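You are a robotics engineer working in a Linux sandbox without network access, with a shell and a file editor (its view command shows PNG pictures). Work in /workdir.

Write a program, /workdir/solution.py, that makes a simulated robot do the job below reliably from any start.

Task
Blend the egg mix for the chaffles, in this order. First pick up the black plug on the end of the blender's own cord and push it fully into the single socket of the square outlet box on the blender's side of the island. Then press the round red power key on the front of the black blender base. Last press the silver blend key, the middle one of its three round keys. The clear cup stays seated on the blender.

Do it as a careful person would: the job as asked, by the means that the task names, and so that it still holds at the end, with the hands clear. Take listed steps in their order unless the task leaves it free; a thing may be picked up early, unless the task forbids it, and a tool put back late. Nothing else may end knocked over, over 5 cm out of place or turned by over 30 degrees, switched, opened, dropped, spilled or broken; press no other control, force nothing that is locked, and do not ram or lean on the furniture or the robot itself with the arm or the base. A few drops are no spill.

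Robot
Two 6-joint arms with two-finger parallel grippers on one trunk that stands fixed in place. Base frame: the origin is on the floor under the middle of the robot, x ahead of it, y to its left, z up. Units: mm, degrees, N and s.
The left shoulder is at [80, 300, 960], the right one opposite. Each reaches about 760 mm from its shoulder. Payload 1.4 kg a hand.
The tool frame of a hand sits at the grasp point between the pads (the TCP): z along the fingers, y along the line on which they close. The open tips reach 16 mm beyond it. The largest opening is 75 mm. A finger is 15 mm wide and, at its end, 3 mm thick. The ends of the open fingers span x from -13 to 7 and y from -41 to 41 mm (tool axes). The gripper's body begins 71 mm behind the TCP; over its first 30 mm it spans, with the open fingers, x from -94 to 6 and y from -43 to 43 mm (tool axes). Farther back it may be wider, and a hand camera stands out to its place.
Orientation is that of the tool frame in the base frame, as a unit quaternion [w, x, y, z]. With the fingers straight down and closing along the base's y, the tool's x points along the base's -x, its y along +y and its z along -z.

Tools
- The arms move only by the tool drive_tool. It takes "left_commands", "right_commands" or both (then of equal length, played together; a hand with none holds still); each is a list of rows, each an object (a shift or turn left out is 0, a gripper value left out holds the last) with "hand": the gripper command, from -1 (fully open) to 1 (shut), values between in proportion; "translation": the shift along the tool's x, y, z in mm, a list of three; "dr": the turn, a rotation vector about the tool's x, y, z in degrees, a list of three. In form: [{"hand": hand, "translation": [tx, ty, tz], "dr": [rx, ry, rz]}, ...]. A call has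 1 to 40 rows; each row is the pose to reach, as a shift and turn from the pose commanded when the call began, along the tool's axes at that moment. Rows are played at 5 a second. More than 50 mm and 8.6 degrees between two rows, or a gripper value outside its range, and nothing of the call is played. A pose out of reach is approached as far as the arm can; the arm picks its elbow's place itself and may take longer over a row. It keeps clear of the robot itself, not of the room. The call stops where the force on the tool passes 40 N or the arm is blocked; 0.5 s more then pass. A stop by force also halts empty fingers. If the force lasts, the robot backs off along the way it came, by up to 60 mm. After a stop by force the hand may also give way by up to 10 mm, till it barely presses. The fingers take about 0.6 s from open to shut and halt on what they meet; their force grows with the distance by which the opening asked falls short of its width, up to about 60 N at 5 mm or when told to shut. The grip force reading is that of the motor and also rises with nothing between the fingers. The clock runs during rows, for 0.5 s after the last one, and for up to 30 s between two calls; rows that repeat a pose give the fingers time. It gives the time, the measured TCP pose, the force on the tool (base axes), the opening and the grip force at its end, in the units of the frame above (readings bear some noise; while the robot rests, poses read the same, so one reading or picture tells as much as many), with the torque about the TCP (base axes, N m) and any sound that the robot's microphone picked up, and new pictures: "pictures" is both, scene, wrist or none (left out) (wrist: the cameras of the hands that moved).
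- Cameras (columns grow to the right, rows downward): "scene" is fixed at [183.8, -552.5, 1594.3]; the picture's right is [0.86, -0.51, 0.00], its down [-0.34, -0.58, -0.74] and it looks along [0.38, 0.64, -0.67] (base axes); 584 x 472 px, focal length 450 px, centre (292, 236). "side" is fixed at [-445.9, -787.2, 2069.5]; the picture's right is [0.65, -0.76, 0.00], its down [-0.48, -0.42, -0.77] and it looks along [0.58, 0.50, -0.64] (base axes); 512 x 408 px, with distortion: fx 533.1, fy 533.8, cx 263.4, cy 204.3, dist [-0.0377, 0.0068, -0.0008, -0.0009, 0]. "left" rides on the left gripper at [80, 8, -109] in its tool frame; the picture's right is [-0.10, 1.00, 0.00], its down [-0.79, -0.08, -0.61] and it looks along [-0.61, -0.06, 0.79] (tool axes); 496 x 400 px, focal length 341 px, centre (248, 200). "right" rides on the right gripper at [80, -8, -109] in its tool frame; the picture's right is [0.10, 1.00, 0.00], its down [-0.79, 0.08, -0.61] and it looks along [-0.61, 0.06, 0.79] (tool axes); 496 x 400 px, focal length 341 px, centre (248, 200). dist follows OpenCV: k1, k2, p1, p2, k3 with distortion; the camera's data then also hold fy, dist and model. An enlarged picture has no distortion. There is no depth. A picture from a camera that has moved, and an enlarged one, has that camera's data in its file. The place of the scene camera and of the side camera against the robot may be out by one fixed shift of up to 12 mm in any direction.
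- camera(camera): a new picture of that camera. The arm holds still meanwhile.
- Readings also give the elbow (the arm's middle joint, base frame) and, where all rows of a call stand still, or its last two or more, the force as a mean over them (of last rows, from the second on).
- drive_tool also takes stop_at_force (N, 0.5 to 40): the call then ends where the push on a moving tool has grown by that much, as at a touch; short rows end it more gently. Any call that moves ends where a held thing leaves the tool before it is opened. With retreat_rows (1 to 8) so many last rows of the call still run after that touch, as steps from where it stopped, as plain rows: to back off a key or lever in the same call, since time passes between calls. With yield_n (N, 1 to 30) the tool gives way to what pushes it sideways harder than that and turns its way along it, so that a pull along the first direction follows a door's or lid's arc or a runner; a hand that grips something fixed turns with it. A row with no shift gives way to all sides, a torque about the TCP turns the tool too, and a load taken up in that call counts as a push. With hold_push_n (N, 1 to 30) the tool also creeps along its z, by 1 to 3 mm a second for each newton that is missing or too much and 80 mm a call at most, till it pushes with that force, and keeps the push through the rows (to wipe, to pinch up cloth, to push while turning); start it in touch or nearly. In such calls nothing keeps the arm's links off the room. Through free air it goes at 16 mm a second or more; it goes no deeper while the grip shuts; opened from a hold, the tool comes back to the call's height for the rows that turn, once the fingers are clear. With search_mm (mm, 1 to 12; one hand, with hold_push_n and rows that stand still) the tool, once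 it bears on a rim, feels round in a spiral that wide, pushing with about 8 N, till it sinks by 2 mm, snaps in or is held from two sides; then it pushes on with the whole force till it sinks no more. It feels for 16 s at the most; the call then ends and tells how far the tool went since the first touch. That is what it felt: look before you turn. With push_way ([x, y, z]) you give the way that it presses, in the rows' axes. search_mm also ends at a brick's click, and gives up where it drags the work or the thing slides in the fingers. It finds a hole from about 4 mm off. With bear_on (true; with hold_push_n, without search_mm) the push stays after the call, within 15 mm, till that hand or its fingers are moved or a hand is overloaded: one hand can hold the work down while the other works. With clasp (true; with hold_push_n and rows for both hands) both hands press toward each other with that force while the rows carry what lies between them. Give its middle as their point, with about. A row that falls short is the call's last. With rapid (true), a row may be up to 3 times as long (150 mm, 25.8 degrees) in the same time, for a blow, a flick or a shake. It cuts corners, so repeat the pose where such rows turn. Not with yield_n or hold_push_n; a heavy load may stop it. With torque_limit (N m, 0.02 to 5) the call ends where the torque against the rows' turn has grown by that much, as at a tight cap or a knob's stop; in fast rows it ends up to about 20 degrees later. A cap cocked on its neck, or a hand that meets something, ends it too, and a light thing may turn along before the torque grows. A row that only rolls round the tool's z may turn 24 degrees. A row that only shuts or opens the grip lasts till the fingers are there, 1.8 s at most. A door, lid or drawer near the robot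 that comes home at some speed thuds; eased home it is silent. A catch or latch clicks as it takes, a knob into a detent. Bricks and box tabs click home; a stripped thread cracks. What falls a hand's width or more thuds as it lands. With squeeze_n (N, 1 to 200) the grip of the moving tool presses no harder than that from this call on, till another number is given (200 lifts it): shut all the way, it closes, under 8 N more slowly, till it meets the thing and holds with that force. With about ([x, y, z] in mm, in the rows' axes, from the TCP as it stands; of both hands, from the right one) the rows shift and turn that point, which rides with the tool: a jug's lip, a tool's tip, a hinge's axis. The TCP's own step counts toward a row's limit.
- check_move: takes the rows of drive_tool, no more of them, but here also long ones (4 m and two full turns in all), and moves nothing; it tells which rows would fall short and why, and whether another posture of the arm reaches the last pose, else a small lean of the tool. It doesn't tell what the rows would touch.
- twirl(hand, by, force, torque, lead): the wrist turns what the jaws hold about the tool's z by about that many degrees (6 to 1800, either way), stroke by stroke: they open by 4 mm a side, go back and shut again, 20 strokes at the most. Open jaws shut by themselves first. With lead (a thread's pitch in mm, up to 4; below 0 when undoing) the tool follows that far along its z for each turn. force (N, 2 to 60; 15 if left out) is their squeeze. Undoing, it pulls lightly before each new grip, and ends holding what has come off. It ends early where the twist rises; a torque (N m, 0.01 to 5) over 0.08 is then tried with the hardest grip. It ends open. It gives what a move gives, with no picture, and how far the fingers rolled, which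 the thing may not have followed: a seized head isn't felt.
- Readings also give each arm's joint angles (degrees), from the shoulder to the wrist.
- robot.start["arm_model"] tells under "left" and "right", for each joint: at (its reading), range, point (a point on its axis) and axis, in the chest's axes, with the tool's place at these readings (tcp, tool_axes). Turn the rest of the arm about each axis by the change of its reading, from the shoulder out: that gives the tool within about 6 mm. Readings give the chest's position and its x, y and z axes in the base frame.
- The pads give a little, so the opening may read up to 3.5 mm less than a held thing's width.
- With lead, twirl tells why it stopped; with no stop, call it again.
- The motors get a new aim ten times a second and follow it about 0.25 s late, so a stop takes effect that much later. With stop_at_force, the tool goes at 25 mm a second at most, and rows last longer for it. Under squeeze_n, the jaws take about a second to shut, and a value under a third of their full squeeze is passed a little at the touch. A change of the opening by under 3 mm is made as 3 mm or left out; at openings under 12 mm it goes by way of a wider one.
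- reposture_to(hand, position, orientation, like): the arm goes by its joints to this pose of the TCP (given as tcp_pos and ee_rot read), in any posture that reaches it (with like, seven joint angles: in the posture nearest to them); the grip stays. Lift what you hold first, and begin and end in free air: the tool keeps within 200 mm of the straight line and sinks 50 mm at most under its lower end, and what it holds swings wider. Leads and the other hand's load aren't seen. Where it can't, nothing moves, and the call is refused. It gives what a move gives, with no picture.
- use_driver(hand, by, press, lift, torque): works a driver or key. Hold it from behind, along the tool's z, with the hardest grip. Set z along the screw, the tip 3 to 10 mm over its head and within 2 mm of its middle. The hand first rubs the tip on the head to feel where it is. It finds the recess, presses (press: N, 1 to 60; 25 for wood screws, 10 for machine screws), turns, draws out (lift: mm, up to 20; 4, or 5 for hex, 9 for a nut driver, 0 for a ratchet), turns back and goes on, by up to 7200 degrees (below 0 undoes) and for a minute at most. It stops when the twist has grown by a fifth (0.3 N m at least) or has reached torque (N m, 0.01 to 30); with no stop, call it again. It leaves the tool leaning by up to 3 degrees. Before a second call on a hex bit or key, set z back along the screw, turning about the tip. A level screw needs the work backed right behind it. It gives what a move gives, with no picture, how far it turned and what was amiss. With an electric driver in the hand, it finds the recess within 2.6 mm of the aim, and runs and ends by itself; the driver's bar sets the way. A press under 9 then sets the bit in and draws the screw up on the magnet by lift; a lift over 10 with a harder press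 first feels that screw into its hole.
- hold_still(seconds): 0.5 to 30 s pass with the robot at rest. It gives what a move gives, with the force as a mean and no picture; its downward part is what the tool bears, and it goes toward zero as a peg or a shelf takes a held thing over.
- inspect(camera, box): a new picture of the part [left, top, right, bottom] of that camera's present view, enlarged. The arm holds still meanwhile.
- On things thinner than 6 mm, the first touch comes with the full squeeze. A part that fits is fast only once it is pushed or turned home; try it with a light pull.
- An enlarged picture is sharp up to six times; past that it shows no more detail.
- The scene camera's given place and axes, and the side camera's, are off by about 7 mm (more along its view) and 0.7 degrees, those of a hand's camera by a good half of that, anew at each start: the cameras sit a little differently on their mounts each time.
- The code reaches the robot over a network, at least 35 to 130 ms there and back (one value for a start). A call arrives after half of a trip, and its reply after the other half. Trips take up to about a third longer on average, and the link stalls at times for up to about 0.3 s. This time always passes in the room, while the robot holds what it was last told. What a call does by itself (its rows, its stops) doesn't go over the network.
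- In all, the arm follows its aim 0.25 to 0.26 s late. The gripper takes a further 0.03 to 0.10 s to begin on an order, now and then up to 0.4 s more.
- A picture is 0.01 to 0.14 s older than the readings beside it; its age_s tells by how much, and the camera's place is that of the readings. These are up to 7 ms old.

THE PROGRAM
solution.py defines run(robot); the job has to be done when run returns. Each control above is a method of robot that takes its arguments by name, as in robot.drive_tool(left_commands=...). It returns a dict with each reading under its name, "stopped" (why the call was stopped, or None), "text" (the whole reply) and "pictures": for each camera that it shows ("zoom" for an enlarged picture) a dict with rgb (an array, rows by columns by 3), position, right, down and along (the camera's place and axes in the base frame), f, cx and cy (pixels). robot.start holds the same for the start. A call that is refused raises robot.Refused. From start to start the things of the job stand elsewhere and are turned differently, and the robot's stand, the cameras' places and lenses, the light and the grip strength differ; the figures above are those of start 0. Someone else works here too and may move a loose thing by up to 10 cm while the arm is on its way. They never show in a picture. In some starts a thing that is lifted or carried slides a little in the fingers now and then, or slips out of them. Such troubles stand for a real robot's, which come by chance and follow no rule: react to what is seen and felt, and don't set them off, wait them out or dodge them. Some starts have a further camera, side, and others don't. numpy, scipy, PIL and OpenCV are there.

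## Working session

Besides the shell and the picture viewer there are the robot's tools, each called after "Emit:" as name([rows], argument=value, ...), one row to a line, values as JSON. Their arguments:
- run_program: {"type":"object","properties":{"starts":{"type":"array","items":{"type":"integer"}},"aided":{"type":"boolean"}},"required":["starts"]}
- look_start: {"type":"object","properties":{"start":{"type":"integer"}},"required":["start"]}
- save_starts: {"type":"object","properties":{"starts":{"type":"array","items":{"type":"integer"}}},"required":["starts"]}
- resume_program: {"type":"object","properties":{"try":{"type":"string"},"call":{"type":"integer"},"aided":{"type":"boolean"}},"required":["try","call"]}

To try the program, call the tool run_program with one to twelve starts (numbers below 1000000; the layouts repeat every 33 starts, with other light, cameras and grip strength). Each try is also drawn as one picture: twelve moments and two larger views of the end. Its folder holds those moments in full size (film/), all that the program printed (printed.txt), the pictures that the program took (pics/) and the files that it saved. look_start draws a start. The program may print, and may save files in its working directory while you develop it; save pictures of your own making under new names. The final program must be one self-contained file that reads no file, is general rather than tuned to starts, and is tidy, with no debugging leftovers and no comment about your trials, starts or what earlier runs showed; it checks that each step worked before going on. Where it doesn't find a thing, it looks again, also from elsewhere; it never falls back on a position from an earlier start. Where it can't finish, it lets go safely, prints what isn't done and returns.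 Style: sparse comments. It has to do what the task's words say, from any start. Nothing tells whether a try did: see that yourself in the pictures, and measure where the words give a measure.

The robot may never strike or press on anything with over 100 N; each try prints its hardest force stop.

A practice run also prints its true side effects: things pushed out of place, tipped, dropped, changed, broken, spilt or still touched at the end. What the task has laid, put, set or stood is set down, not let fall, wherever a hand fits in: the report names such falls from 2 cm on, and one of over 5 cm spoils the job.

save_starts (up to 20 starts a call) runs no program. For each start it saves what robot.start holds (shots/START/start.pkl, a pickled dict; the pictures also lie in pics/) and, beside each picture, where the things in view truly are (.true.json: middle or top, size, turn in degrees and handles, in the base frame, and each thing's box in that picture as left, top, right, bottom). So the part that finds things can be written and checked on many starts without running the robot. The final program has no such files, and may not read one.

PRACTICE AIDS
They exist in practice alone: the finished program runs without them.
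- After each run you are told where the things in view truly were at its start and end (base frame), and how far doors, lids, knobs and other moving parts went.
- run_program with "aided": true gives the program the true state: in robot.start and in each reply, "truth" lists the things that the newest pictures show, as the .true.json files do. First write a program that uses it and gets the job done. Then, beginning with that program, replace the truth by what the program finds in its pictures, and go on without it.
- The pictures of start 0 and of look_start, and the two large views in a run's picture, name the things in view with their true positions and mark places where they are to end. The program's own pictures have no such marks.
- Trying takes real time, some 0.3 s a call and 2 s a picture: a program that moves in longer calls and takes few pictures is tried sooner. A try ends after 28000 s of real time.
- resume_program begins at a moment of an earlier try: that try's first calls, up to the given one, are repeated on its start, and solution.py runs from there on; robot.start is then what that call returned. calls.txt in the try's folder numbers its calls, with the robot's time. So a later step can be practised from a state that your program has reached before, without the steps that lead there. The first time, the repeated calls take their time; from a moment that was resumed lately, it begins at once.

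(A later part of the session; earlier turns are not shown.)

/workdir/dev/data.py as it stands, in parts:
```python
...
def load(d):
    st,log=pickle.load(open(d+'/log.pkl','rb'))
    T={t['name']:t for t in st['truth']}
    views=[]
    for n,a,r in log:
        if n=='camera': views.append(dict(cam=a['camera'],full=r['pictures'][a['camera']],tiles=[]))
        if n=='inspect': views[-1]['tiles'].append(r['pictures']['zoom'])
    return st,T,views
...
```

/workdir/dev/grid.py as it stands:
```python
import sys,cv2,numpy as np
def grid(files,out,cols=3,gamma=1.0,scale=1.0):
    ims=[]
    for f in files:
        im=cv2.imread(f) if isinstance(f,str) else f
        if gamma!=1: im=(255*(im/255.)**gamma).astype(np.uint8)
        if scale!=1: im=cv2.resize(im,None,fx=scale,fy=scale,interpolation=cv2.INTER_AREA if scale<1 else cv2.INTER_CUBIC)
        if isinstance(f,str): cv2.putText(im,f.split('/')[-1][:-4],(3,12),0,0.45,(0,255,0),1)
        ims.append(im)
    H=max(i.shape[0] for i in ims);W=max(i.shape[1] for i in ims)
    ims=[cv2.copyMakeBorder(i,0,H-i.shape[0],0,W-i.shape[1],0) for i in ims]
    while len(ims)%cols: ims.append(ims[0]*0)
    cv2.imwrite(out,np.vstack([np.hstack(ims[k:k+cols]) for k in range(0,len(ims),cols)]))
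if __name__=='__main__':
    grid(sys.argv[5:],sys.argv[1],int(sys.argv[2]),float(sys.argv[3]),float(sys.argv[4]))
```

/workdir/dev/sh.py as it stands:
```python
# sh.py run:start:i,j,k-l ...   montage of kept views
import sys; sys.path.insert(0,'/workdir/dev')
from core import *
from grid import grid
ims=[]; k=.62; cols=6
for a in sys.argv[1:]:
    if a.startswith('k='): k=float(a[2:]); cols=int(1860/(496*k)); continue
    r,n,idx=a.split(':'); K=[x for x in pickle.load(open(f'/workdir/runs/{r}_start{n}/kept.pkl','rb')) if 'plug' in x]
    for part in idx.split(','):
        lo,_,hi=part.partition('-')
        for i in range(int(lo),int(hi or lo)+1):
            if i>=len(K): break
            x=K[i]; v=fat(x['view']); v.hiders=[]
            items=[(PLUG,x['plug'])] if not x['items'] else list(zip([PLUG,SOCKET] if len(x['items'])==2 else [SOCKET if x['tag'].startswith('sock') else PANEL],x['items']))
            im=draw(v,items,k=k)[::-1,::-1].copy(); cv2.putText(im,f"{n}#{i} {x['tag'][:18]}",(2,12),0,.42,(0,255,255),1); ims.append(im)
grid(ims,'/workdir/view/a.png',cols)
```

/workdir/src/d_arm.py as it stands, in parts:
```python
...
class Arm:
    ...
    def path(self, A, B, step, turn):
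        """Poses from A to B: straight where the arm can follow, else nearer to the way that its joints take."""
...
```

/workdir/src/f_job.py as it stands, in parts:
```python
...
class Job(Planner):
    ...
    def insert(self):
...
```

View /workdir/view/a.png

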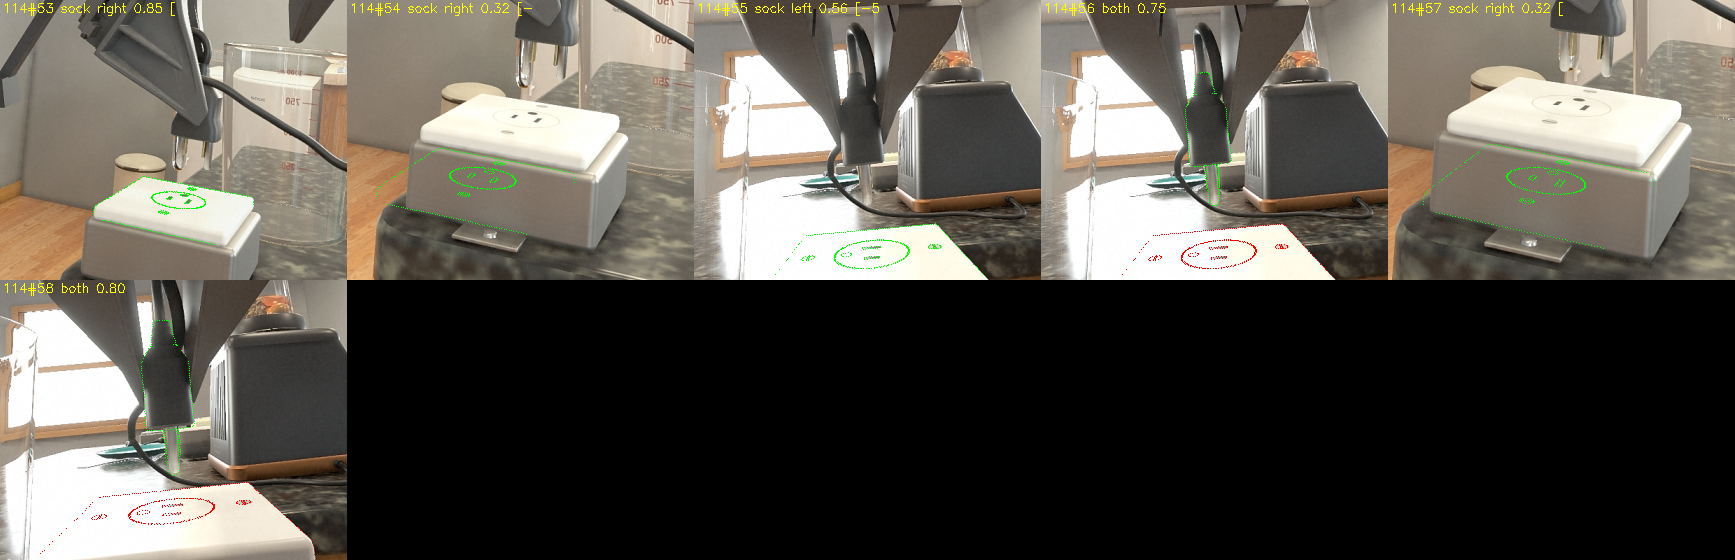

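```bash
cd /workdir/runs/039_start114; awk '$2>345 && $2<366' calls.txt; ls pics | tail -50 | head -30 | tr '\n' ' '; cat ../../dev/core.py | head -120
```

```text
230 346.4 s drive_tool
231 346.5 s inspect
232 353.8 s drive_tool
233 355.4 s drive_tool
234 356.4 s drive_tool
235 357.4 s drive_tool
236 360.3 s drive_tool
237 360.4 s inspect
238 361.1 s inspect
239 361.7 s inspect
240 364.6 s drive_tool
241 364.7 s inspect
242 365.4 s inspect
284_zoom.json 284_zoom.png 286_zoom.json 286_zoom.png 287_zoom.json 287_zoom.png 291_zoom.json 291_zoom.png 292_zoom.json 292_zoom.png 300_zoom.json 300_zoom.png 301_zoom.json 301_zoom.png 308_zoom.json 308_zoom.png 309_zoom.json 309_zoom.png 317_zoom.json 317_zoom.png 318_zoom.json 318_zoom.png 323_right.json 323_right.png 324_zoom.json 324_zoom.png 326_zoom.json 326_zoom.png 329_zoom.json 329_zoom.png import glob as _g, time as _t
_t0=_t.time()
def dbg(*a):
    import numpy as np
    print(*[round(float(x),2) if isinstance(x,(float,np.floating)) else x for x in a],file=DBGF,flush=True)
import sys; DBGF=sys.stdout
for _f in sorted(_g.glob('/workdir/src/*.py')): exec(compile(open(_f).read(),_f,'exec'))
np.set_printoptions(precision=1,suppress=True,linewidth=200)
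import json,pickle
def pic(f):
    p=json.load(open(f[:-3]+'json')); p={k:np.array(v) for k,v in p.items()}; p['rgb']=cv2.imread(f)[:,:,::-1].copy(); return p
def draw(v,items,k=1,gamma=.7,crop=None):
    im=(255*(v.rgb[:,:,::-1]/255.)**gamma).astype(np.uint8)
    if k!=1: im=cv2.resize(im,None,fx=k,fy=k,interpolation=cv2.INTER_CUBIC if k>1 else cv2.INTER_AREA)
    im=np.ascontiguousarray(im)
    for (sh,T),c in zip(items,[(0,255,0),(0,0,255),(255,255,0),(255,0,255),(0,255,255)]*9):
        P=apply(T,sh.outline(apply(inv(T),v.eye))[0]); s=v.shows(P) if not any(sh is h[0] for h in v.hiders) else np.ones(len(P),bool)
        for u in (v.project(P[s])+.5)*k-.5: cv2.circle(im,(int(round(u[0])),int(round(u[1]))),0 if k<2 else 1,c,-1)
    if crop:
        sh,T=items[0]; u=(v.project(apply(T,sh.middle))+.5)*k
        im=cv2.getRectSubPix(im,crop,(float(round(u[0]))+.5,float(round(u[1]))+.5))
    return im
def slim(v): return dict(rgb=v.rgb,f=v.f,cx=v.centre[0]+.5,cy=v.centre[1]+.5,frame=v.frame,hand=v.hiders[0][1] if v.hiders else None)
def fat(p,w=75): return View(p,p['frame'],[(finger_shape(w,1),p['hand']),(PALM,p['hand'])] if p['hand'] is not None else [])
KEPT=[]; SHOTS=[]
def keep(tag,view,**k): KEPT.append(dict(tag=tag,view=slim(view),width=75,truth=dict(ROBOT.truth),**k))
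def tr(tag,job,plug=None,view=None,items=None,pts=None):
    T=job.robot.truth; t=T.get('blender plug'); s=''
    if tag=='survey' and t:
        s=f"S {job.socket[:2,3]-T['socket']['centre'][:2]} {heading(job.socket[:3,0]):.1f} K {job.panel[:2,3]-T['blend key']['handles'][0][:2]} {heading(job.panel[:3,0]):.1f}"
    elif tag.startswith(('press','after')) and t: s=str([T[k]['now'] for k in('power key','blend key','pulse key') if k in T])
    elif tag.startswith(('panel','sock')): pass
    else:
        if plug is not None:
            c=apply(plug,Z*14.5); s=f"at {c} yaw {heading(plug[:3,0]):.0f} tilt {np.degrees(np.arccos(plug[2,2])):.0f}"
            if tag.startswith(('both','entered')): s=f"rel {apply(inv(job.socket),plug[:3,3])} yaw {heading(plug[:3,0])-heading(job.socket[:3,0]):.1f} lean {np.degrees(job.socket[:3,:3].T@plug[:3,2])[:2]}"
        if t:
            c=np.array(t['centre'])
            if tag.startswith(('both','entered')): c=rot(Z*45)@(c-T['socket']['centre']-Z*25.5)
            s+=f" | true {c} {t['yaw']} {t['tilt']}"
            if tag.startswith('see'):
                a=job.left if 'left' in tag else job.right
                s+=f" ERR {apply(plug,Z*14.5)-c} RAW {apply(a.reading@inv(a.pose)@plug,Z*14.5)-c} {desc(a.reading)}"
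    dbg(f'{job.robot.clock:.0f}s',f'#{len(SHOTS)}' if view is not None else '',tag,s)
    if view is not None:
        im=draw(view,items or [(PLUG,plug)],k=.62)
        for u in ([] if pts is None else view.project(pts)*.62): cv2.circle(im,tuple(u.round().astype(int)),1,(0,255,255),-1)
        im=im[::-1,::-1].copy(); cv2.putText(im,f'{len(SHOTS)} {tag[:24]}',(2,12),0,.42,(0,255,255),1); SHOTS.append(im)
        KEPT.append(dict(tag=tag,view=slim(view),plug=plug,items=[T_ for _,T_ in items or []],truth=dict(T),width=(job.left.width,job.right.width)))
def main(robot,body=None):
    global DBGF,ROBOT
    from rec import Rec
    from grid import grid
    DBGF=open('dbg.txt','w'); ROBOT=Rec(robot)
    try: (body or run)(ROBOT)
    finally:
        if SHOTS: grid(SHOTS[:48],'shots.png',6)
        pickle.dump(KEPT,open('kept.pkl','wb'))
        dbg('cpu',_t.process_time(),'real',_t.time()-_t0,'heard',ROBOT.heard)
def desc(T):
    az=heading(T[:3,2]); tilt=np.degrees(np.arccos(-T[2,2])); return np.array([az,tilt,turn_of(pointing(az,tilt).T@T[:3,:3])[2]]).round()
def resumed(robot,n):
    """a Job for a resumed try of start n"""
    now=robot.start; robot.start=pickle.load(open(f'/workdir/shots/{n}/start.pkl','rb'))
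    job=Job(robot)
    for a in (job.left,job.right): a.read(now); a.aim=a.reading
    return job
```

```bash
cd /workdir/runs/039_start114; ls pics | head -5; ls pics | wc -l; for n in 237 238 241 246 236 240; do f=$(ls pics/${n}_*.json 2>/dev/null); [ -n "$f" ] && echo $f $(cat $f | tr -d ' \n' | cut -c1-330); done; python - <<'E'
import pickle,numpy as np
np.set_printoptions(precision=2,suppress=True)
K=pickle.load(open('kept.pkl','rb'))
for i in (53,54,57,59):
    print(K[i]['tag'],K[i]['view']['frame'][:3,3],K[i]['view']['frame'][:3,2],K[i]['view']['f'],K[i]['view']['cx'],K[i]['view']['cy'], K[i]['items'][0][:3,3])
E
```

```text
000_left.json
000_left.png
000_right.json
000_right.png
000_scene.json
328
pics/236_zoom.json {"position":[414.1,24.4,1098.8],"right":[0.2567,-0.0187,0.9663],"down":[0.1262,-0.9906,-0.0527],"along":[0.9582,0.1354,-0.252],"f":534.5,"cx":229.2,"cy":313.7,"age_s":0.088}
pics/240_zoom.json {"position":[409.3,28.0,1092.5],"right":[0.224,-0.0358,0.974],"down":[0.1188,-0.9909,-0.0637],"along":[0.9674,0.1299,-0.2177],"f":538.3,"cx":221.1,"cy":315.9,"age_s":0.095}
sock right 0.85 [ -0.2 -14.7 -32.9  -2.3   1.8  -0.5] [ 430.2   -21.83 1066.65] [0.42 0.91 0.02] 875.7 277.6 445.4 [627.24 332.4  926.08]
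sock right 0.32 [-10.   18.3  -6.9   0.6   0.1   2.5] [ 429.14  -14.05 1078.5 ] [0.42 0.91 0.07] 1117.2 302.1 570.5 [617.43 365.4  952.07]
sock right 0.32 [ 0.1 12.1 -7.1  1.2  0.1  3.4] [ 428.87  -14.08 1077.52] [0.42 0.91 0.07] 1320.4 310.0 639.8 [627.55 359.23 951.87]
sock right 0.30 [-2.4  7.5 -5.5  1.4  0.5  4.3] [ 428.77  -14.08 1077.52] [0.42 0.91 0.07] 1465.6 314.7 696.8 [625.   354.59 953.5 ]
```

```bash
cd /workdir/runs/039_start114; for f in $(ls pics/2[3-5]*_*.json); do echo $f $(cat $f | tr -d ' \n' | cut -c1-330); done | head -24; cat ../../dev/rec.py
```

```text
pics/230_zoom.json {"position":[384.7,11.4,1113.3],"right":[0.3188,0.0194,0.9476],"down":[0.0664,-0.9978,-0.0019],"along":[0.9455,0.0634,-0.3194],"f":605.8,"cx":213.3,"cy":355.6,"age_s":0.09}
pics/233_zoom.json {"position":[399.5,14.7,1101.1],"right":[0.2484,-0.0326,0.9681],"down":[0.132,-0.9889,-0.0671],"along":[0.9596,0.1446,-0.2413],"f":574.9,"cx":237.9,"cy":337.4,"age_s":0.064}
pics/236_zoom.json {"position":[414.1,24.4,1098.8],"right":[0.2567,-0.0187,0.9663],"down":[0.1262,-0.9906,-0.0527],"along":[0.9582,0.1354,-0.252],"f":534.5,"cx":229.2,"cy":313.7,"age_s":0.088}
pics/240_zoom.json {"position":[409.3,28.0,1092.5],"right":[0.224,-0.0358,0.974],"down":[0.1188,-0.9909,-0.0637],"along":[0.9674,0.1299,-0.2177],"f":538.3,"cx":221.1,"cy":315.9,"age_s":0.095}
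pics/244_zoom.json {"position":[409.7,28.4,1091.5],"right":[0.2243,-0.0352,0.9739],"down":[0.1147,-0.9914,-0.0623],"along":[0.9678,0.1257,-0.2183],"f":528.2,"cx":227.8,"cy":310.0,"age_s":0.074}
pics/247_zoom.json {"position":[474.2,95.3,1036.4],"right":[-0.2597,0.4893,0.8326],"down":[-0.3906,-0.8417,0.3728],"along":[0.8832,-0.2284,0.4097],"f":522.2,"cx":225.8,"cy":306.5,"age_s":0.077}
pics/249_zoom.json {"position":[466.4,224.9,1307.8],"right":[-0.7979,-0.0453,-0.6011],"down":[0.1606,0.9452,-0.2843],"along":[0.581,-0.3234,-0.7469],"f":840.9,"cx":138.2,"cy":360.4,"age_s":0.065}
pics/253_zoom.json {"position":[473.1,91.1,1017.5],"right":[-0.2585,0.4874,0.834],"down":[-0.3933,-0.8416,0.37],"along":[0.8823,-0.2324,0.4093],"f":524.2,"cx":220.3,"cy":307.7,"age_s":0.071}
pics/255_zoom.json {"position":[467.4,224.2,1309.1],"right":[-0.7957,-0.0496,-0.6037],"down":[0.1561,0.9462,-0.2835],"along":[0.5853,-0.3199,-0.745],"f":826.1,"cx":129.2,"cy":368.5,"age_s":0.065}
pics/258_zoom.json {"position":[500.6,205.9,1218.6],"right":[-0.8878,-0.095,-0.4504],"down":[0.1355,0.8812,-0.4529],"along":[0.4399,-0.4632,-0.7694],"f":646.0,"cx":228.1,"cy":310.9,"age_s":0.065}
import pickle
class Rec:
    """wraps robot; logs calls"""
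    def __init__(s,r):
        s.r=r; s.start=dict(r.start); s.log=[]; s.Refused=r.Refused; s.truth={}; s.clock=0; s.heard=[]
        if 'arm_model' not in s.start:
            st=pickle.load(open('/workdir/shots/0/start.pkl','rb'))
            s.start['arm_model']=st['arm_model']
        s.note(s.start)
    def note(s,r):
        for t in r.get('truth',[]) or []: s.truth[t['name']]=t
        s.clock=r.get('clock',s.clock)
        if r.get('heard'): s.heard.append((s.clock,r['heard']))
    def __getattr__(s,n):
        f=getattr(s.r,n)
        def g(**k):
            r=f(**k); s.note(r); return r
        return g
```

```bash
cd /workdir/runs/039_start114; for f in $(ls pics/2[7-9]*_*.json); do echo $f $(cat $f | tr -d ' \n' | cut -c1-330); done | head -12; wc -l calls.txt; sed -n 286,300p calls.txt
```

```text
pics/275_zoom.json {"position":[430.2,-14.4,1065.7],"right":[-0.9052,0.4245,0.0197],"down":[0.0195,-0.0047,0.9998],"along":[0.4245,0.9054,-0.0041],"f":875.7,"cx":277.6,"cy":445.4,"age_s":0.07}
pics/276_zoom.json {"position":[430.2,-14.5,1065.2],"right":[-0.9052,0.4243,0.0209],"down":[0.0212,-0.0042,0.9998],"along":[0.4243,0.9055,-0.0052],"f":1117.2,"cx":302.1,"cy":570.5,"age_s":0.064}
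pics/277_zoom.json {"position":[533.3,450.9,1016.2],"right":[0.7255,0.6759,0.1299],"down":[-0.2033,0.0302,0.9787],"along":[0.6575,-0.7364,0.1593],"f":388.3,"cx":237.2,"cy":227.9,"age_s":0.091}
pics/280_zoom.json {"position":[430.0,-14.5,1064.2],"right":[-0.9054,0.4239,0.0227],"down":[0.0245,-0.0013,0.9997],"along":[0.4238,0.9056,-0.0092],"f":1320.4,"cx":310.0,"cy":639.8,"age_s":0.063}
pics/281_zoom.json {"position":[528.0,452.2,1005.6],"right":[0.7149,0.684,0.1451],"down":[-0.232,0.0361,0.9721],"along":[0.6596,-0.7285,0.1846],"f":449.5,"cx":233.5,"cy":263.8,"age_s":0.077}
pics/283_zoom.json {"position":[429.9,-14.5,1064.2],"right":[-0.9055,0.4237,0.0228],"down":[0.0246,-0.0012,0.9997],"along":[0.4237,0.9057,-0.0093],"f":1465.6,"cx":314.7,"cy":696.8,"age_s":0.066}
pics/284_zoom.json {"position":[529.1,460.4,1000.3],"right":[0.7374,0.6599,0.1443],"down":[-0.202,0.0115,0.9793],"along":[0.6445,-0.7513,0.1419],"f":510.5,"cx":230.8,"cy":299.6,"age_s":0.069}
pics/286_zoom.json {"position":[429.9,-14.5,1064.2],"right":[-0.9056,0.4235,0.0227],"down":[0.0246,-0.0012,0.9997],"along":[0.4235,0.9058,-0.0094],"f":1450.0,"cx":316.1,"cy":689.4,"age_s":0.082}
pics/287_zoom.json {"position":[525.2,458.3,996.8],"right":[0.7126,0.6846,0.153],"down":[-0.2277,0.0193,0.9736],"along":[0.6636,-0.7286,0.1697],"f":506.7,"cx":232.4,"cy":297.4,"age_s":0.079}
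pics/291_zoom.json {"position":[430.1,-14.7,1064.1],"right":[-0.9051,0.4245,0.023],"down":[0.0252,-0.0005,0.9997],"along":[0.4244,0.9054,-0.0102],"f":1703.8,"cx":325.5,"cy":820.0,"age_s":0.081}
pics/292_zoom.json {"position":[527.5,458.9,972.9],"right":[0.7325,0.6646,0.1479],"down":[-0.2456,0.0553,0.9678],"along":[0.635,-0.7451,0.2037],"f":595.1,"cx":211.3,"cy":309.2,"age_s":0.091}
319 calls.txt
286 426.3 s drive_tool
287 426.4 s inspect
288 427.5 s drive_tool
289 428.5 s drive_tool
290 429.5 s drive_tool
291 429.6 s inspect
292 430.7 s drive_tool
293 431.8 s drive_tool
294 432.8 s drive_tool
295 432.9 s inspect
296 433.9 s drive_tool
297 435.0 s drive_tool
298 435.1 s inspect
299 440.6 s drive_tool
300 441.6 s drive_tool
```

```bash
cd /workdir/runs; for d in 03[1-9]_start*; do [ -f $d/dbg.txt ] && grep "sock right" $d/dbg.txt | head -2 | awk -v d=$d '{sub(/.*sock right /,""); gsub(/  */," "); printf "%s %s", (NR==1?d:"|"), $0} END{if(NR)print ""}'; done
```

```text
031_start79 0.83 [-12.2 -9.8 -48.6 -3.6 3.8 0.4] | 0.32 [-22.8 -16.4 -7.3 -5.2 6.6 -0.5] 
031_start86 0.57 [-8.7 18.1 5.5 -0. 2.2 3.9] | 0.84 [-0.1 0. -0.2 0.2 -0.1 -0.1] 
031_start87 0.73 [ 9.6 5.7 4.6 1. -1.3 2.5] | 0.87 [-0.3 -0.2 0. 0.1 -0.1 -0.1] 
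031_start90 0.59 [-0. 4. 6.7 0.7 -0.3 -0.9] | 0.74 [-0.7 -1.1 -0.3 0.4 -0.1 -0.3] 
031_start91 0.80 [-5.1 5.4 2. 0.5 -0.1 1.6] | 0.89 [-1.2 -1.8 0.5 0.1 -0.1 -0. ] 
031_start92 0.76 [ 3.7 8.9 1.3 -0.6 0.8 0.4] | 0.92 [-0.7 -1.1 0.3 0.1 -0.1 -0.1] 
031_start98 0.65 [-4.4 8.6 11.1 2.3 0.7 -1.9] | 0.88 [-0.2 -0.1 -0. -0. -0.1 -0.2] 
033_start100 0.73 [-3.6 6.7 14.9 2.5 0.5 -1.8] | 0.90 [-1. -1.1 -1.7 -0.1 0. -0.2] 
033_start103 0.79 [ 6.7 -9.8 -4.1 -0.3 0.9 -3. ] | 0.88 [-0.8 -1.2 0.3 0. -0.1 -0. ] 
033_start107 0.36 [ 36.6 -33. -20. -0.8 3. -7.9] | 0.00 [ 16.9 -22.5 36.6 3.6 -3.9 -4.6] 
033_start112 0.56 [-12.2 -11.4 -46.4 -3.3 4.1 0.2] | 0.32 [ -3.2 -15.7 -5.7 -7. 5. 0.9] 
033_start117 0.77 [-0. -2.3 -1.8 -1.5 0.2 0.7] | 0.88 [-0.3 -0.6 0.3 0.1 -0.1 -0.2] 
033_start119 0.56 [-6.3 19.1 4.9 1.1 0.9 3.7] | 0.92 [ 0.2 0.6 -0.2 0.1 -0.1 -0. ] 
033_start122 0.80 [-3.7 10.9 9.3 1.8 0.4 -1.1] | 0.92 [-0.1 -0.1 -0.1 0.1 -0.1 -0.2] 
033_start90 0.59 [ 0.1 4.4 6.1 0.7 -0.2 -1. ] | 0.75 [-0.8 -1.6 0.3 0.3 -0.1 -0.2] 
039_start104 0.78 [-0.9 14.1 10.4 2. 1. -0.9] | 0.92 [-0.2 -0.6 0.4 0. -0.1 -0.1] 
039_start114 0.85 [ -0.2 -14.7 -32.9 -2.3 1.8 -0.5] | 0.32 [-10. 18.3 -6.9 0.6 0.1 2.5] 
039_start126 0.70 [-5.2 13.6 12.5 1.9 -1.7 2.1] | 0.88 [-0.2 -0.3 0.1 0.1 -0.1 -0.1] 
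039_start145 0.77 [ 2.4 -2.1 2.4 -0.7 0.1 0.3] | 0.89 [ 0.3 1. 0. 0.2 -0.1 -0.3] 
```

```bash
cd /workdir/runs; python - <<'E'
import pickle,numpy as np,glob,json,cv2
np.set_printoptions(precision=3,suppress=True)
ims=[]
for d in ('031_start79','033_start112','039_start114'):
    K=pickle.load(open(d+'/kept.pkl','rb'))
    ii=[i for i,k in enumerate(K) if k['tag'].startswith('sock right')][:2]
    for i in ii:
        f=K[i]['view']['f']
        for j in sorted(glob.glob(d+'/pics/*_zoom.json')):
            p=json.load(open(j))
            if abs(p['f']-f)<0.01:
                print(j,p['position'],p['along'],p['age_s'],p['f'],p['cx'],p['cy'])
                im=cv2.imread(j[:-4]+'png'); s=700/p['f']
                M=np.array([[s,0,250-s*p['cx']],[0,s,420-s*p['cy']]]); ims.append(cv2.warpAffine(im,M,(460,400))[::-1,::-1])
cv2.imwrite('/workdir/view/a.png',np.vstack([np.hstack(ims[0::2]),np.hstack(ims[1::2])]))
E
```

```text
031_start79/pics/086_zoom.json [465.6, -34.5, 1045.1] [0.4446, 0.8951, -0.0327] 0.022 831.1 271.2 407.3
031_start79/pics/087_zoom.json [467.6, -33.1, 1047.3] [0.4425, 0.8966, -0.0155] 0.022 1017.2 265.9 501.5
033_start112/pics/149_zoom.json [501.7, -18.7, 1004.3] [0.4018, 0.9135, 0.0643] 0.103 768.2 272.8 374.7
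033_start112/pics/150_zoom.json [503.6, -17.8, 1008.6] [0.4004, 0.9126, 0.0822] 0.092 928.6 269.8 472.5
039_start114/pics/275_zoom.json [430.2, -14.4, 1065.7] [0.4245, 0.9054, -0.0041] 0.07 875.7 277.6 445.4
039_start114/pics/276_zoom.json [430.2, -14.5, 1065.2] [0.4243, 0.9055, -0.0052] 0.064 1117.2 302.1 570.5
```

View /workdir/view/a.png

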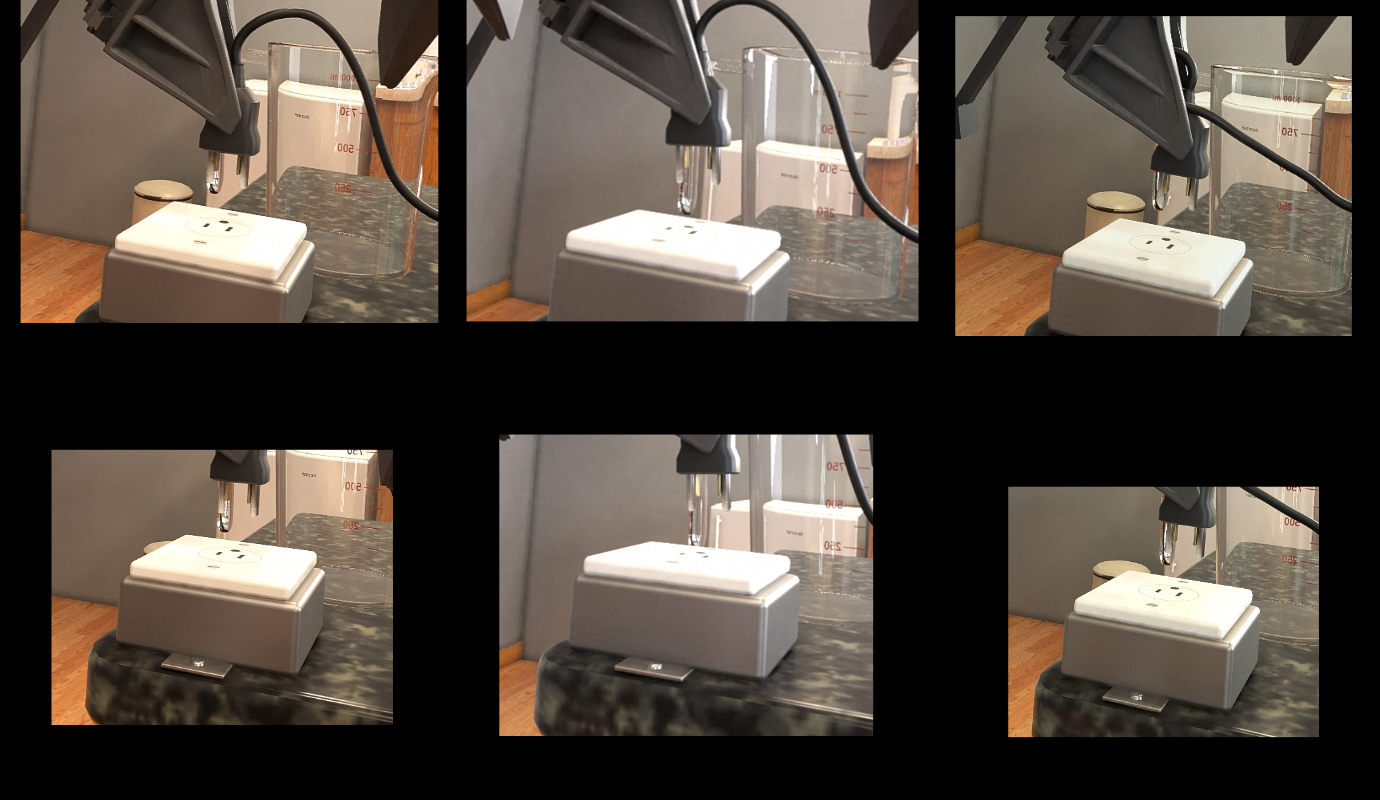

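```bash
cd /workdir/runs; grep -h "both out" 03[1-9]_start*/dbg.txt | sed -E 's/.*both out ([0-9.]+) ([-0-9.na]+).*true \[ *[-0-9.]+ +[-0-9.]+ +([-0-9.]+) *\].*/\1 \2 \3/' | sort -n | awk '{printf "%s:%s/%s  ",$1,$2,$3} END{print ""}'; grep -vE "guess|miss " 039_start127/dbg.txt | cut -c1-175 | sed 's/   */ /g' | awk '/sock|both|MISSED|entered|pushed|SHORT/' | head -50
```

```text
0.50:nan/0.5  0.50:nan/0.5  0.50:nan/0.5  0.50:nan/0.5  0.50:nan/4.5  0.50:nan/4.5  0.50:nan/4.5  0.50:nan/7.5  0.57:0.2/4.5  0.59:0.1/0.5  0.62:0.1/0.5  0.69:-0.0/0.5  0.69:-0.4/0.5  0.73:-0.0/0.5  0.73:-0.1/0.5  0.73:-1.5/0.5  0.74:-0.2/0.5  0.74:0.2/0.5  0.74:0.2/0.5  0.74:0.2/0.5  0.74:0.2/0.5  0.75:4.3/4.5  0.75:4.3/4.5  0.76:-1.5/0.5  0.76:0.1/0.5  0.76:0.1/0.5  0.77:-0.4/0.5  0.77:0.1/0.5  0.77:2.1/4.5  0.77:4.1/4.5  0.77:4.1/4.5  0.77:4.3/4.5  0.77:4.4/4.5  0.77:4.4/4.5  0.80:0.0/0.5  0.80:0.1/0.5  0.80:0.2/0.5  0.80:0.2/0.5  0.82:-0.0/0.5  0.87:-0.6/0.5  0.89:-0.2/0.5  0.90:-0.6/0.5  0.90:-0.7/0.5  0.91:-0.3/0.5  0.91:-0.3/0.5  0.92:-0.3/0.5  0.92:-0.4/0.5  0.93:-0.4/0.5  0.93:-0.6/0.5  0.94:-0.7/0.5  0.95:-0.7/0.5  
socket 0.96 0.96 [655.8 307.5 944.4] [ -1.2 2.2 -46.1]
112s #19 sock left 0.57 [ 8.1 5.5 14.3 0.1 -1.4 -0.3] 
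112s #20 both 0.86 rel [ -2.9 -41. 24. ] yaw 9.0 lean [-0.4 2.1] | true [ -2.8 -41. 23.5] 146.0 4
117s #21 sock left 0.29 [ 4. 10.3 6.6 3.1 -1.1 -0.5] 
120s #22 sock left 0.27 [ 0.5 -16.8 9.8 1.5 0.2 3. ] 
MISSED the plug cannot be lined up with the socket
130s #24 sock left 0.39 [ 5.2 8.2 8.7 4.6 -3.8 -0.5] 
133s #25 sock left 0.31 [ 4.6 -10.8 13. 4. -3.6 -1.2] 
MISSED the plug cannot be lined up with the socket
236s #53 sock left 0.74 [ 0.6 6.8 -1.1 0.5 0.4 -0.3] 
236s #54 both 0.84 rel [ 4. -36.8 42.1] yaw -3.7 lean [-0.5 -0.1] | true [ 2.8 -38.2 41.5] 135.0 1
239s #55 both 0.86 rel [ 2.4 -8. 38.8] yaw 3.0 lean [-0.8 -0.3] | true [ 1.4 -8.5 38.5] 139.0 1
241s #56 both 0.89 rel [-4.8 -0.5 18.7] yaw 1.2 lean [0.5 1.2] | true [-4.9 -2.1 19.5] 136.0 1
244s #57 both 0.89 rel [ 2.4 1.5 20.9] yaw -0.4 lean [ 0.1 -0.4] | true [ 2.1 -0.7 21.5] 135.0 0
246s #58 both 0.88 rel [ 0.3 -0.7 22.2] yaw -0.8 lean [0.2 0. ] | true [ 0. -2.8 22.5] 135.0 0
250s entered rel [0.6 1.9 6.1] yaw -1.0 lean [0.5 0.2] | true [0. 0. 7.5] 135.0 1
254s #59 sock left 0.90 [-1.1 -2.1 -0.1 -0.3 0.4 -0.3] 
254s #60 both out 0.87 -0.6 rel [0.5 0.1 9.7] yaw -0.1 lean [0.3 0.3] | true [0. 0. 0.5] 135.0 1
pushed 29 snap -0.59
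```

```bash
cd /workdir/dev; python sh.py k=.9 039:127:19-25 ; grep -B2 -A12 "#18 " ../runs/039_start127/dbg.txt | cut -c1-200
```

```text
   miss [-1.3 -0.7 -0.3]
96s  shut 30.4  | true [ 559.   46. 1071.] 169.0 101
104s #18 see left 0.83 0.81 off [ 0.9 -0.2 -2.3  1.5  1.5  0.3] at [ 562.6   47.9 1069.4] yaw -8 tilt 99 | true [ 558.   46. 1071.] 169.0 101 ERR [ 4.6  1.9 -1.6] RAW [ 4.5  1.8 -6.5] [ -63.   70. -11
   held [-0.6 -1.6 17.8] 57.03 [-1.  0. -0.] twist -128.37
112s #19 sock left 0.57 [ 8.1  5.5 14.3  0.1 -1.4 -0.3] 
112s #20 both 0.86 rel [ -2.9 -41.   24. ] yaw 9.0 lean [-0.4  2.1] | true [ -2.8 -41.   23.5] 146.0 4
117s #21 sock left 0.29 [ 4.  10.3  6.6  3.1 -1.1 -0.5] 
120s #22 sock left 0.27 [  0.5 -16.8   9.8   1.5   0.2   3. ] 
123s #23 see left 0.81 0.69 off [-1.2 -0.1  0.5 -0.4  0.5  2.3] at [ 643.4  295.7 1058. ] yaw -44 tilt 1 | true [ 639.  294. 1060.] 137.0 1 ERR [ 4.4  1.7 -2. ] RAW [ 4.1  1.7 -6.9] [34. 58.  1.]
   held [-0.3 -0.1 17.8] 58.81 [-1.   0.2  0. ] twist -90.94
MISSED the plug cannot be lined up with the socket
130s #24 sock left 0.39 [ 5.2  8.2  8.7  4.6 -3.8 -0.5] 
133s #25 sock left 0.31 [  4.6 -10.8  13.    4.   -3.6  -1.2] 
135s #26 see left 0.84 0.74 off [-0.6 -0.3  0.7 -0.4  0.5  0. ] at [ 637.3  291.2 1045.2] yaw -46 tilt 1 | true [ 633.  290. 1047.] 135.0 2 ERR [ 4.3  1.2 -1.8] RAW [ 4.   1.2 -6.7] [32. 57.  1.]
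   held [-0.3 -0.  17.8] 59.41 [-1.   0.2  0. ] twist -92.53
```

View /workdir/view/a.png

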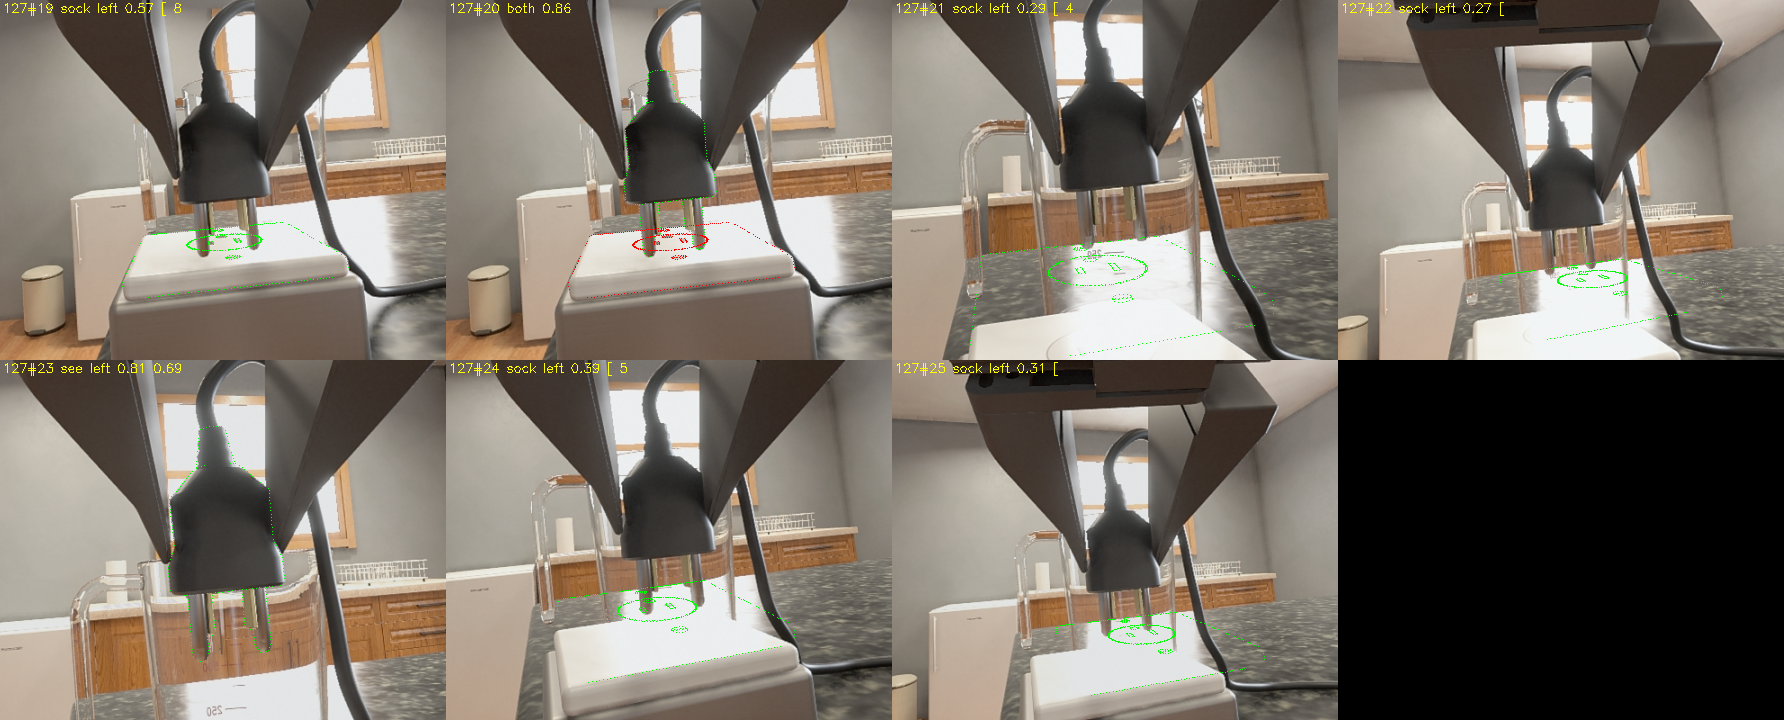

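```bash
cd /workdir; awk '$2>103 && $2<118' runs/039_start127/calls.txt; cat > solution.py <<'E'
import numpy as np, time
import sys; sys.path.insert(0,'/workdir/dev')
import core
def run(robot):
    def show(r):
        t=[t for t in r.get('truth',[]) if t['name']=='blender plug']
        p=r['pictures'].get('left') if r.get('pictures') else None
        print(r.get('clock'), r.get('left_tcp_pos'), r.get('left_joint angles'), r.get('left_wrist_force'), t and (t[0]['centre'],t[0]['yaw'],t[0]['tilt']), p and p['position'])
    show(robot.start)
    for i in range(5):
        show(robot.camera(camera='left')); time.sleep(0.3)
    show(robot.hold_still(seconds=1)); show(robot.camera(camera='left'))
    show(robot.drive_tool(left_commands=[dict(translation=[3,0,-2])],pictures='wrist'))
    show(robot.drive_tool(left_commands=[dict(translation=[5,0,-3])],pictures='wrist'))
    show(robot.drive_tool(left_commands=[dict(translation=[5,0,-3])],pictures='wrist'))
E
```

```text
74 103.9 s drive_tool
75 103.9 s inspect
76 111.0 s drive_tool
77 112.0 s drive_tool
78 112.0 s inspect
79 115.0 s drive_tool
80 117.1 s drive_tool
81 117.2 s inspect
```

Emit:
resume_program(try="039_start127", call=77, aided=true)

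```text
start 127: the program ran to its end; ended at 118 s after 10 calls; force stops 0; side effects: blender plug is still touched; picture: runs/041_start127/film.png
truly, at the start (base frame, mm): blender plug middle [569.0, 7.0, 930.0], turned -109.0 degrees; socket middle [660.0, 313.0, 948.0], turned 135.0 degrees; power key middle [691.0, -86.0, 1016.0], slid to -0.0 (shut 0.0, open 2.0); blend key middle [718.0, -110.0, 1016.0], slid to -0.0 (shut 0.0, open 2.0); blender cord middle [631.0, 98.0, 890.0]; pulse key middle [745.0, -134.0, 1016.0], slid to -0.0 (shut 0.0, open 2.0); measuring jug middle [783.0, 387.0, 986.0], turned 135.0 degrees
truly, at the end (base frame, mm): blender plug middle [627.0, 273.0, 1001.0], turned 146.0 degrees; socket middle [660.0, 313.0, 948.0], turned 135.0 degrees; power key middle [691.0, -86.0, 1016.0], slid to -0.0 (shut 0.0, open 2.0); blend key middle [718.0, -110.0, 1016.0], slid to -0.0 (shut 0.0, open 2.0); blender cord middle [715.0, 187.0, 953.0]; measuring jug middle [783.0, 387.0, 986.0], turned 135.0 degrees; blender base middle [775.0, -38.0, 1020.0], turned 139.0 degrees; blender lid middle [792.0, -25.0, 1107.0], turned 139.0 degrees; blender cup middle [792.0, -25.0, 1195.0], turned 139.0 degrees; pulse key middle [745.0, -134.0, 1016.0], slid to -0.0 (shut 0.0, open 2.0)
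truly, parts that move: power key slides from 0 (shut) to 2 (open) mm: -0 at the start, -0 to -0 on the way, -0 at the end; blend key slides from 0 (shut) to 2 (open) mm: -0 at the start, -0 to -0 on the way, -0 at the end; pulse key slides from 0 (shut) to 2 (open) mm: -0 at the start, -0 to -0 on the way, -0 at the end
112.0 [633.7, 281.8, 1015.2] [10.9, 44.6, 0.0, 47.0, 47.5, 131.5, 37.1] [-4.4, 0.8, -2.3] ([629.0, 286.0, 998.0], 146.0, 4) None
None None None None ([629.0, 286.0, 997.0], 146.0, 4) [ 526.6  195.6 1009. ]
None None None None ([633.0, 285.0, 1010.0], 146.0, 3) [ 525.8  195.8 1007.8]
None None None None ([634.0, 285.0, 1013.0], 146.0, 3) [ 526.9  195.9 1009.8]
None None None None ([634.0, 285.0, 1013.0], 146.0, 3) [ 526.9  195.9 1009.8]
None None None None ([634.0, 285.0, 1013.0], 146.0, 3) [ 526.9  195.9 1009.9]
115.4 [632.6, 282.1, 1013.7] [10.9, 44.6, 0.0, 47.1, 47.7, 131.5, 37.1] [-6.8, 1.4, -4.2] ([634.0, 285.0, 1013.0], 146.0, 3) None
None None None None ([634.0, 285.0, 1013.0], 146.0, 3) [ 527.   195.8 1010. ]
116.3 [632.3, 279.5, 1014.5] [11.1, 44.5, 0.0, 47.0, 47.9, 131.5, 37.3] [-0.9, 0.8, -1.3] ([634.0, 283.0, 1014.0], 146.0, 3) [ 526.4  193.3 1010.9]
117.3 [628.6, 275.0, 1005.8] [11.6, 44.2, 0.0, 49.1, 47.5, 131.5, 37.8] [3.6, -0.1, 0.7] ([631.0, 278.0, 1005.0], 146.0, 4) [ 522.1  189.2 1004.1]
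118.2 [624.8, 270.5, 1003.2] [12.2, 43.2, 0.0, 51.2, 46.8, 131.7, 38.4] [11.9, -3.1, 3.0] ([627.0, 273.0, 1001.0], 146.0, 4) [ 518.3  184.9 1001.6]
```

```bash
cd /workdir; cat > solution.py <<'E'
import numpy as np, time
import sys; sys.path.insert(0,'/workdir/dev')
import core
def run(robot):
    def show(r):
        t=[t for t in r.get('truth',[]) if t['name']=='blender plug']
        p=r['pictures'].get('left') if r.get('pictures') else None
        print(r.get('clock'), r.get('left_tcp_pos'), r.get('left_joint angles'), r.get('left_wrist_force'), t and (t[0]['centre'],t[0]['yaw'],t[0]['tilt']), p and p['position'])
    show(robot.start)
    for i in range(10):
        show(robot.camera(camera='left')); time.sleep(0.1)
    show(robot.hold_still(seconds=1)); show(robot.camera(camera='left'))
    for t in ([-5,0,-5],[8,0,8],[-15,0,-15],[20,0,20]):
        show(robot.drive_tool(left_commands=[dict(translation=t)]*2,pictures='wrist'))
        for i in range(3):
            time.sleep(0.25); show(robot.camera(camera='left'))
E
```

```text
(no output)
```

Emit:
resume_program(try="039_start127", call=76, aided=true)

```text
start 127: the program ran to its end; ended at 123 s after 28 calls; force stops 0; side effects: blender plug is still touched; picture: runs/042_start127/film.png
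truly, at the start (base frame, mm): blender plug middle [569.0, 7.0, 930.0], turned -109.0 degrees; socket middle [660.0, 313.0, 948.0], turned 135.0 degrees; power key middle [691.0, -86.0, 1016.0], slid to -0.0 (shut 0.0, open 2.0); blend key middle [718.0, -110.0, 1016.0], slid to -0.0 (shut 0.0, open 2.0); blender cord middle [631.0, 98.0, 890.0]; pulse key middle [745.0, -134.0, 1016.0], slid to -0.0 (shut 0.0, open 2.0); measuring jug middle [783.0, 387.0, 986.0], turned 135.0 degrees
truly, at the end (base frame, mm): blender plug middle [632.0, 285.0, 1036.0], turned 146.0 degrees; socket middle [660.0, 313.0, 948.0], turned 135.0 degrees; power key middle [691.0, -86.0, 1016.0], slid to -0.0 (shut 0.0, open 2.0); blend key middle [718.0, -110.0, 1016.0], slid to -0.0 (shut 0.0, open 2.0); blender cord middle [710.0, 193.0, 966.0]; measuring jug middle [783.0, 387.0, 986.0], turned 135.0 degrees; blender lid middle [792.0, -25.0, 1107.0], turned 139.0 degrees; blender base middle [775.0, -38.0, 1020.0], turned 139.0 degrees; blender cup middle [792.0, -25.0, 1195.0], turned 139.0 degrees; pulse key middle [745.0, -134.0, 1016.0], slid to -0.0 (shut 0.0, open 2.0)
truly, parts that move: power key slides from 0 (shut) to 2 (open) mm: -0 at the start, -0 to -0 on the way, -0 at the end; blend key slides from 0 (shut) to 2 (open) mm: -0 at the start, -0 to -0 on the way, -0 at the end; pulse key slides from 0 (shut) to 2 (open) mm: -0 at the start, -0 to -0 on the way, -0 at the end
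None ([632.0, 287.0, 1052.0], 146.0, 3) [ 523.6  197.  1044.9]
None None None None ([630.0, 287.0, 1046.0], 146.0, 3) [ 523.6  197.  1044.9]
None None None None ([630.0, 287.0, 1043.0], 146.0, 3) [ 523.2  197.1 1043. ]
None None None None ([630.0, 287.0, 1043.0], 146.0, 3) [ 523.1  197.1 1042.9]
None None None None ([630.0, 287.0, 1043.0], 146.0, 3) [ 523.1  197.1 1042.9]
None None None None ([630.0, 287.0, 1043.0], 146.0, 3) [ 523.1  197.1 1042.9]
None None None None ([629.0, 287.0, 1043.0], 146.0, 3) [ 523.1  197.1 1042.9]
None None None None ([629.0, 287.0, 1043.0], 146.0, 3) [ 523.1  197.1 1042.9]
None None None None ([629.0, 287.0, 1043.0], 146.0, 3) [ 523.1  197.1 1042.9]
None None None None ([629.0, 287.0, 1043.0], 146.0, 3) [ 523.1  197.1 1042.9]
114.4 [628.9, 283.9, 1044.7] [10.9, 51.7, 0.0, 26.0, 63.4, 131.9, 36.9] [6.1, -1.3, 2.4] ([629.0, 287.0, 1043.0], 146.0, 3) None
None None None None ([629.0, 287.0, 1043.0], 146.0, 3) [ 523.1  197.1 1042.9]
115.4 [628.4, 283.4, 1054.3] [10.9, 54.0, 0.0, 19.4, 67.0, 131.9, 36.9] [5.2, -1.3, -0.4] ([629.0, 287.0, 1054.0], 146.0, 3) [ 522.6  196.7 1051.3]
None None None None ([629.0, 287.0, 1052.0], 146.0, 3) [ 522.6  196.7 1051.3]
None None None None ([629.0, 287.0, 1052.0], 146.0, 3) [ 522.6  196.6 1051.3]
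None None None None ([629.0, 287.0, 1052.0], 146.0, 3) [ 522.6  196.6 1051.3]
117.7 [630.1, 283.5, 1045.5] [10.9, 49.6, 0.0, 30.2, 60.3, 131.8, 36.9] [-13.0, 3.0, -6.4] ([628.0, 286.0, 1038.0], 146.0, 3) [ 524.1  196.9 1042.6]
None None None None ([631.0, 286.0, 1045.0], 146.0, 3) [ 524.4  196.2 1043.3]
None None None None ([631.0, 286.0, 1045.0], 146.0, 3) [ 524.4  196.2 1043.3]
None None None None ([631.0, 286.0, 1045.0], 146.0, 3) [ 524.4  196.2 1043.3]
119.5 [627.6, 282.5, 1049.5] [11.0, 55.2, 0.0, 17.7, 68.5, 131.8, 36.9] [1.6, 0.5, -0.5] ([633.0, 285.0, 1063.0], 146.0, 3) [ 521.6  196.2 1048.4]
None None None None ([631.0, 285.0, 1054.0], 146.0, 3) [ 522.2  196.3 1050.3]
None None None None ([629.0, 286.0, 1048.0], 146.0, 4) [ 521.6  196.3 1048.7]
None None None None ([629.0, 286.0, 1049.0], 146.0, 4) [ 521.7  196.4 1049. ]
121.5 [633.1, 283.9, 1037.8] [10.8, 45.6, 0.0, 40.3, 52.4, 131.7, 37.0] [-7.1, 1.4, -3.4] ([625.0, 286.0, 1014.0], 146.0, 4) [ 527.6  196.9 1032.1]
None None None None ([627.0, 286.0, 1021.0], 146.0, 3) [ 525.1  197.  1029.8]
None None None None ([631.0, 285.0, 1033.0], 146.0, 3) [ 524.9  197.1 1029.7]
None None None None ([632.0, 285.0, 1036.0], 146.0, 3) [ 525.3  196.8 1031.8]
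```

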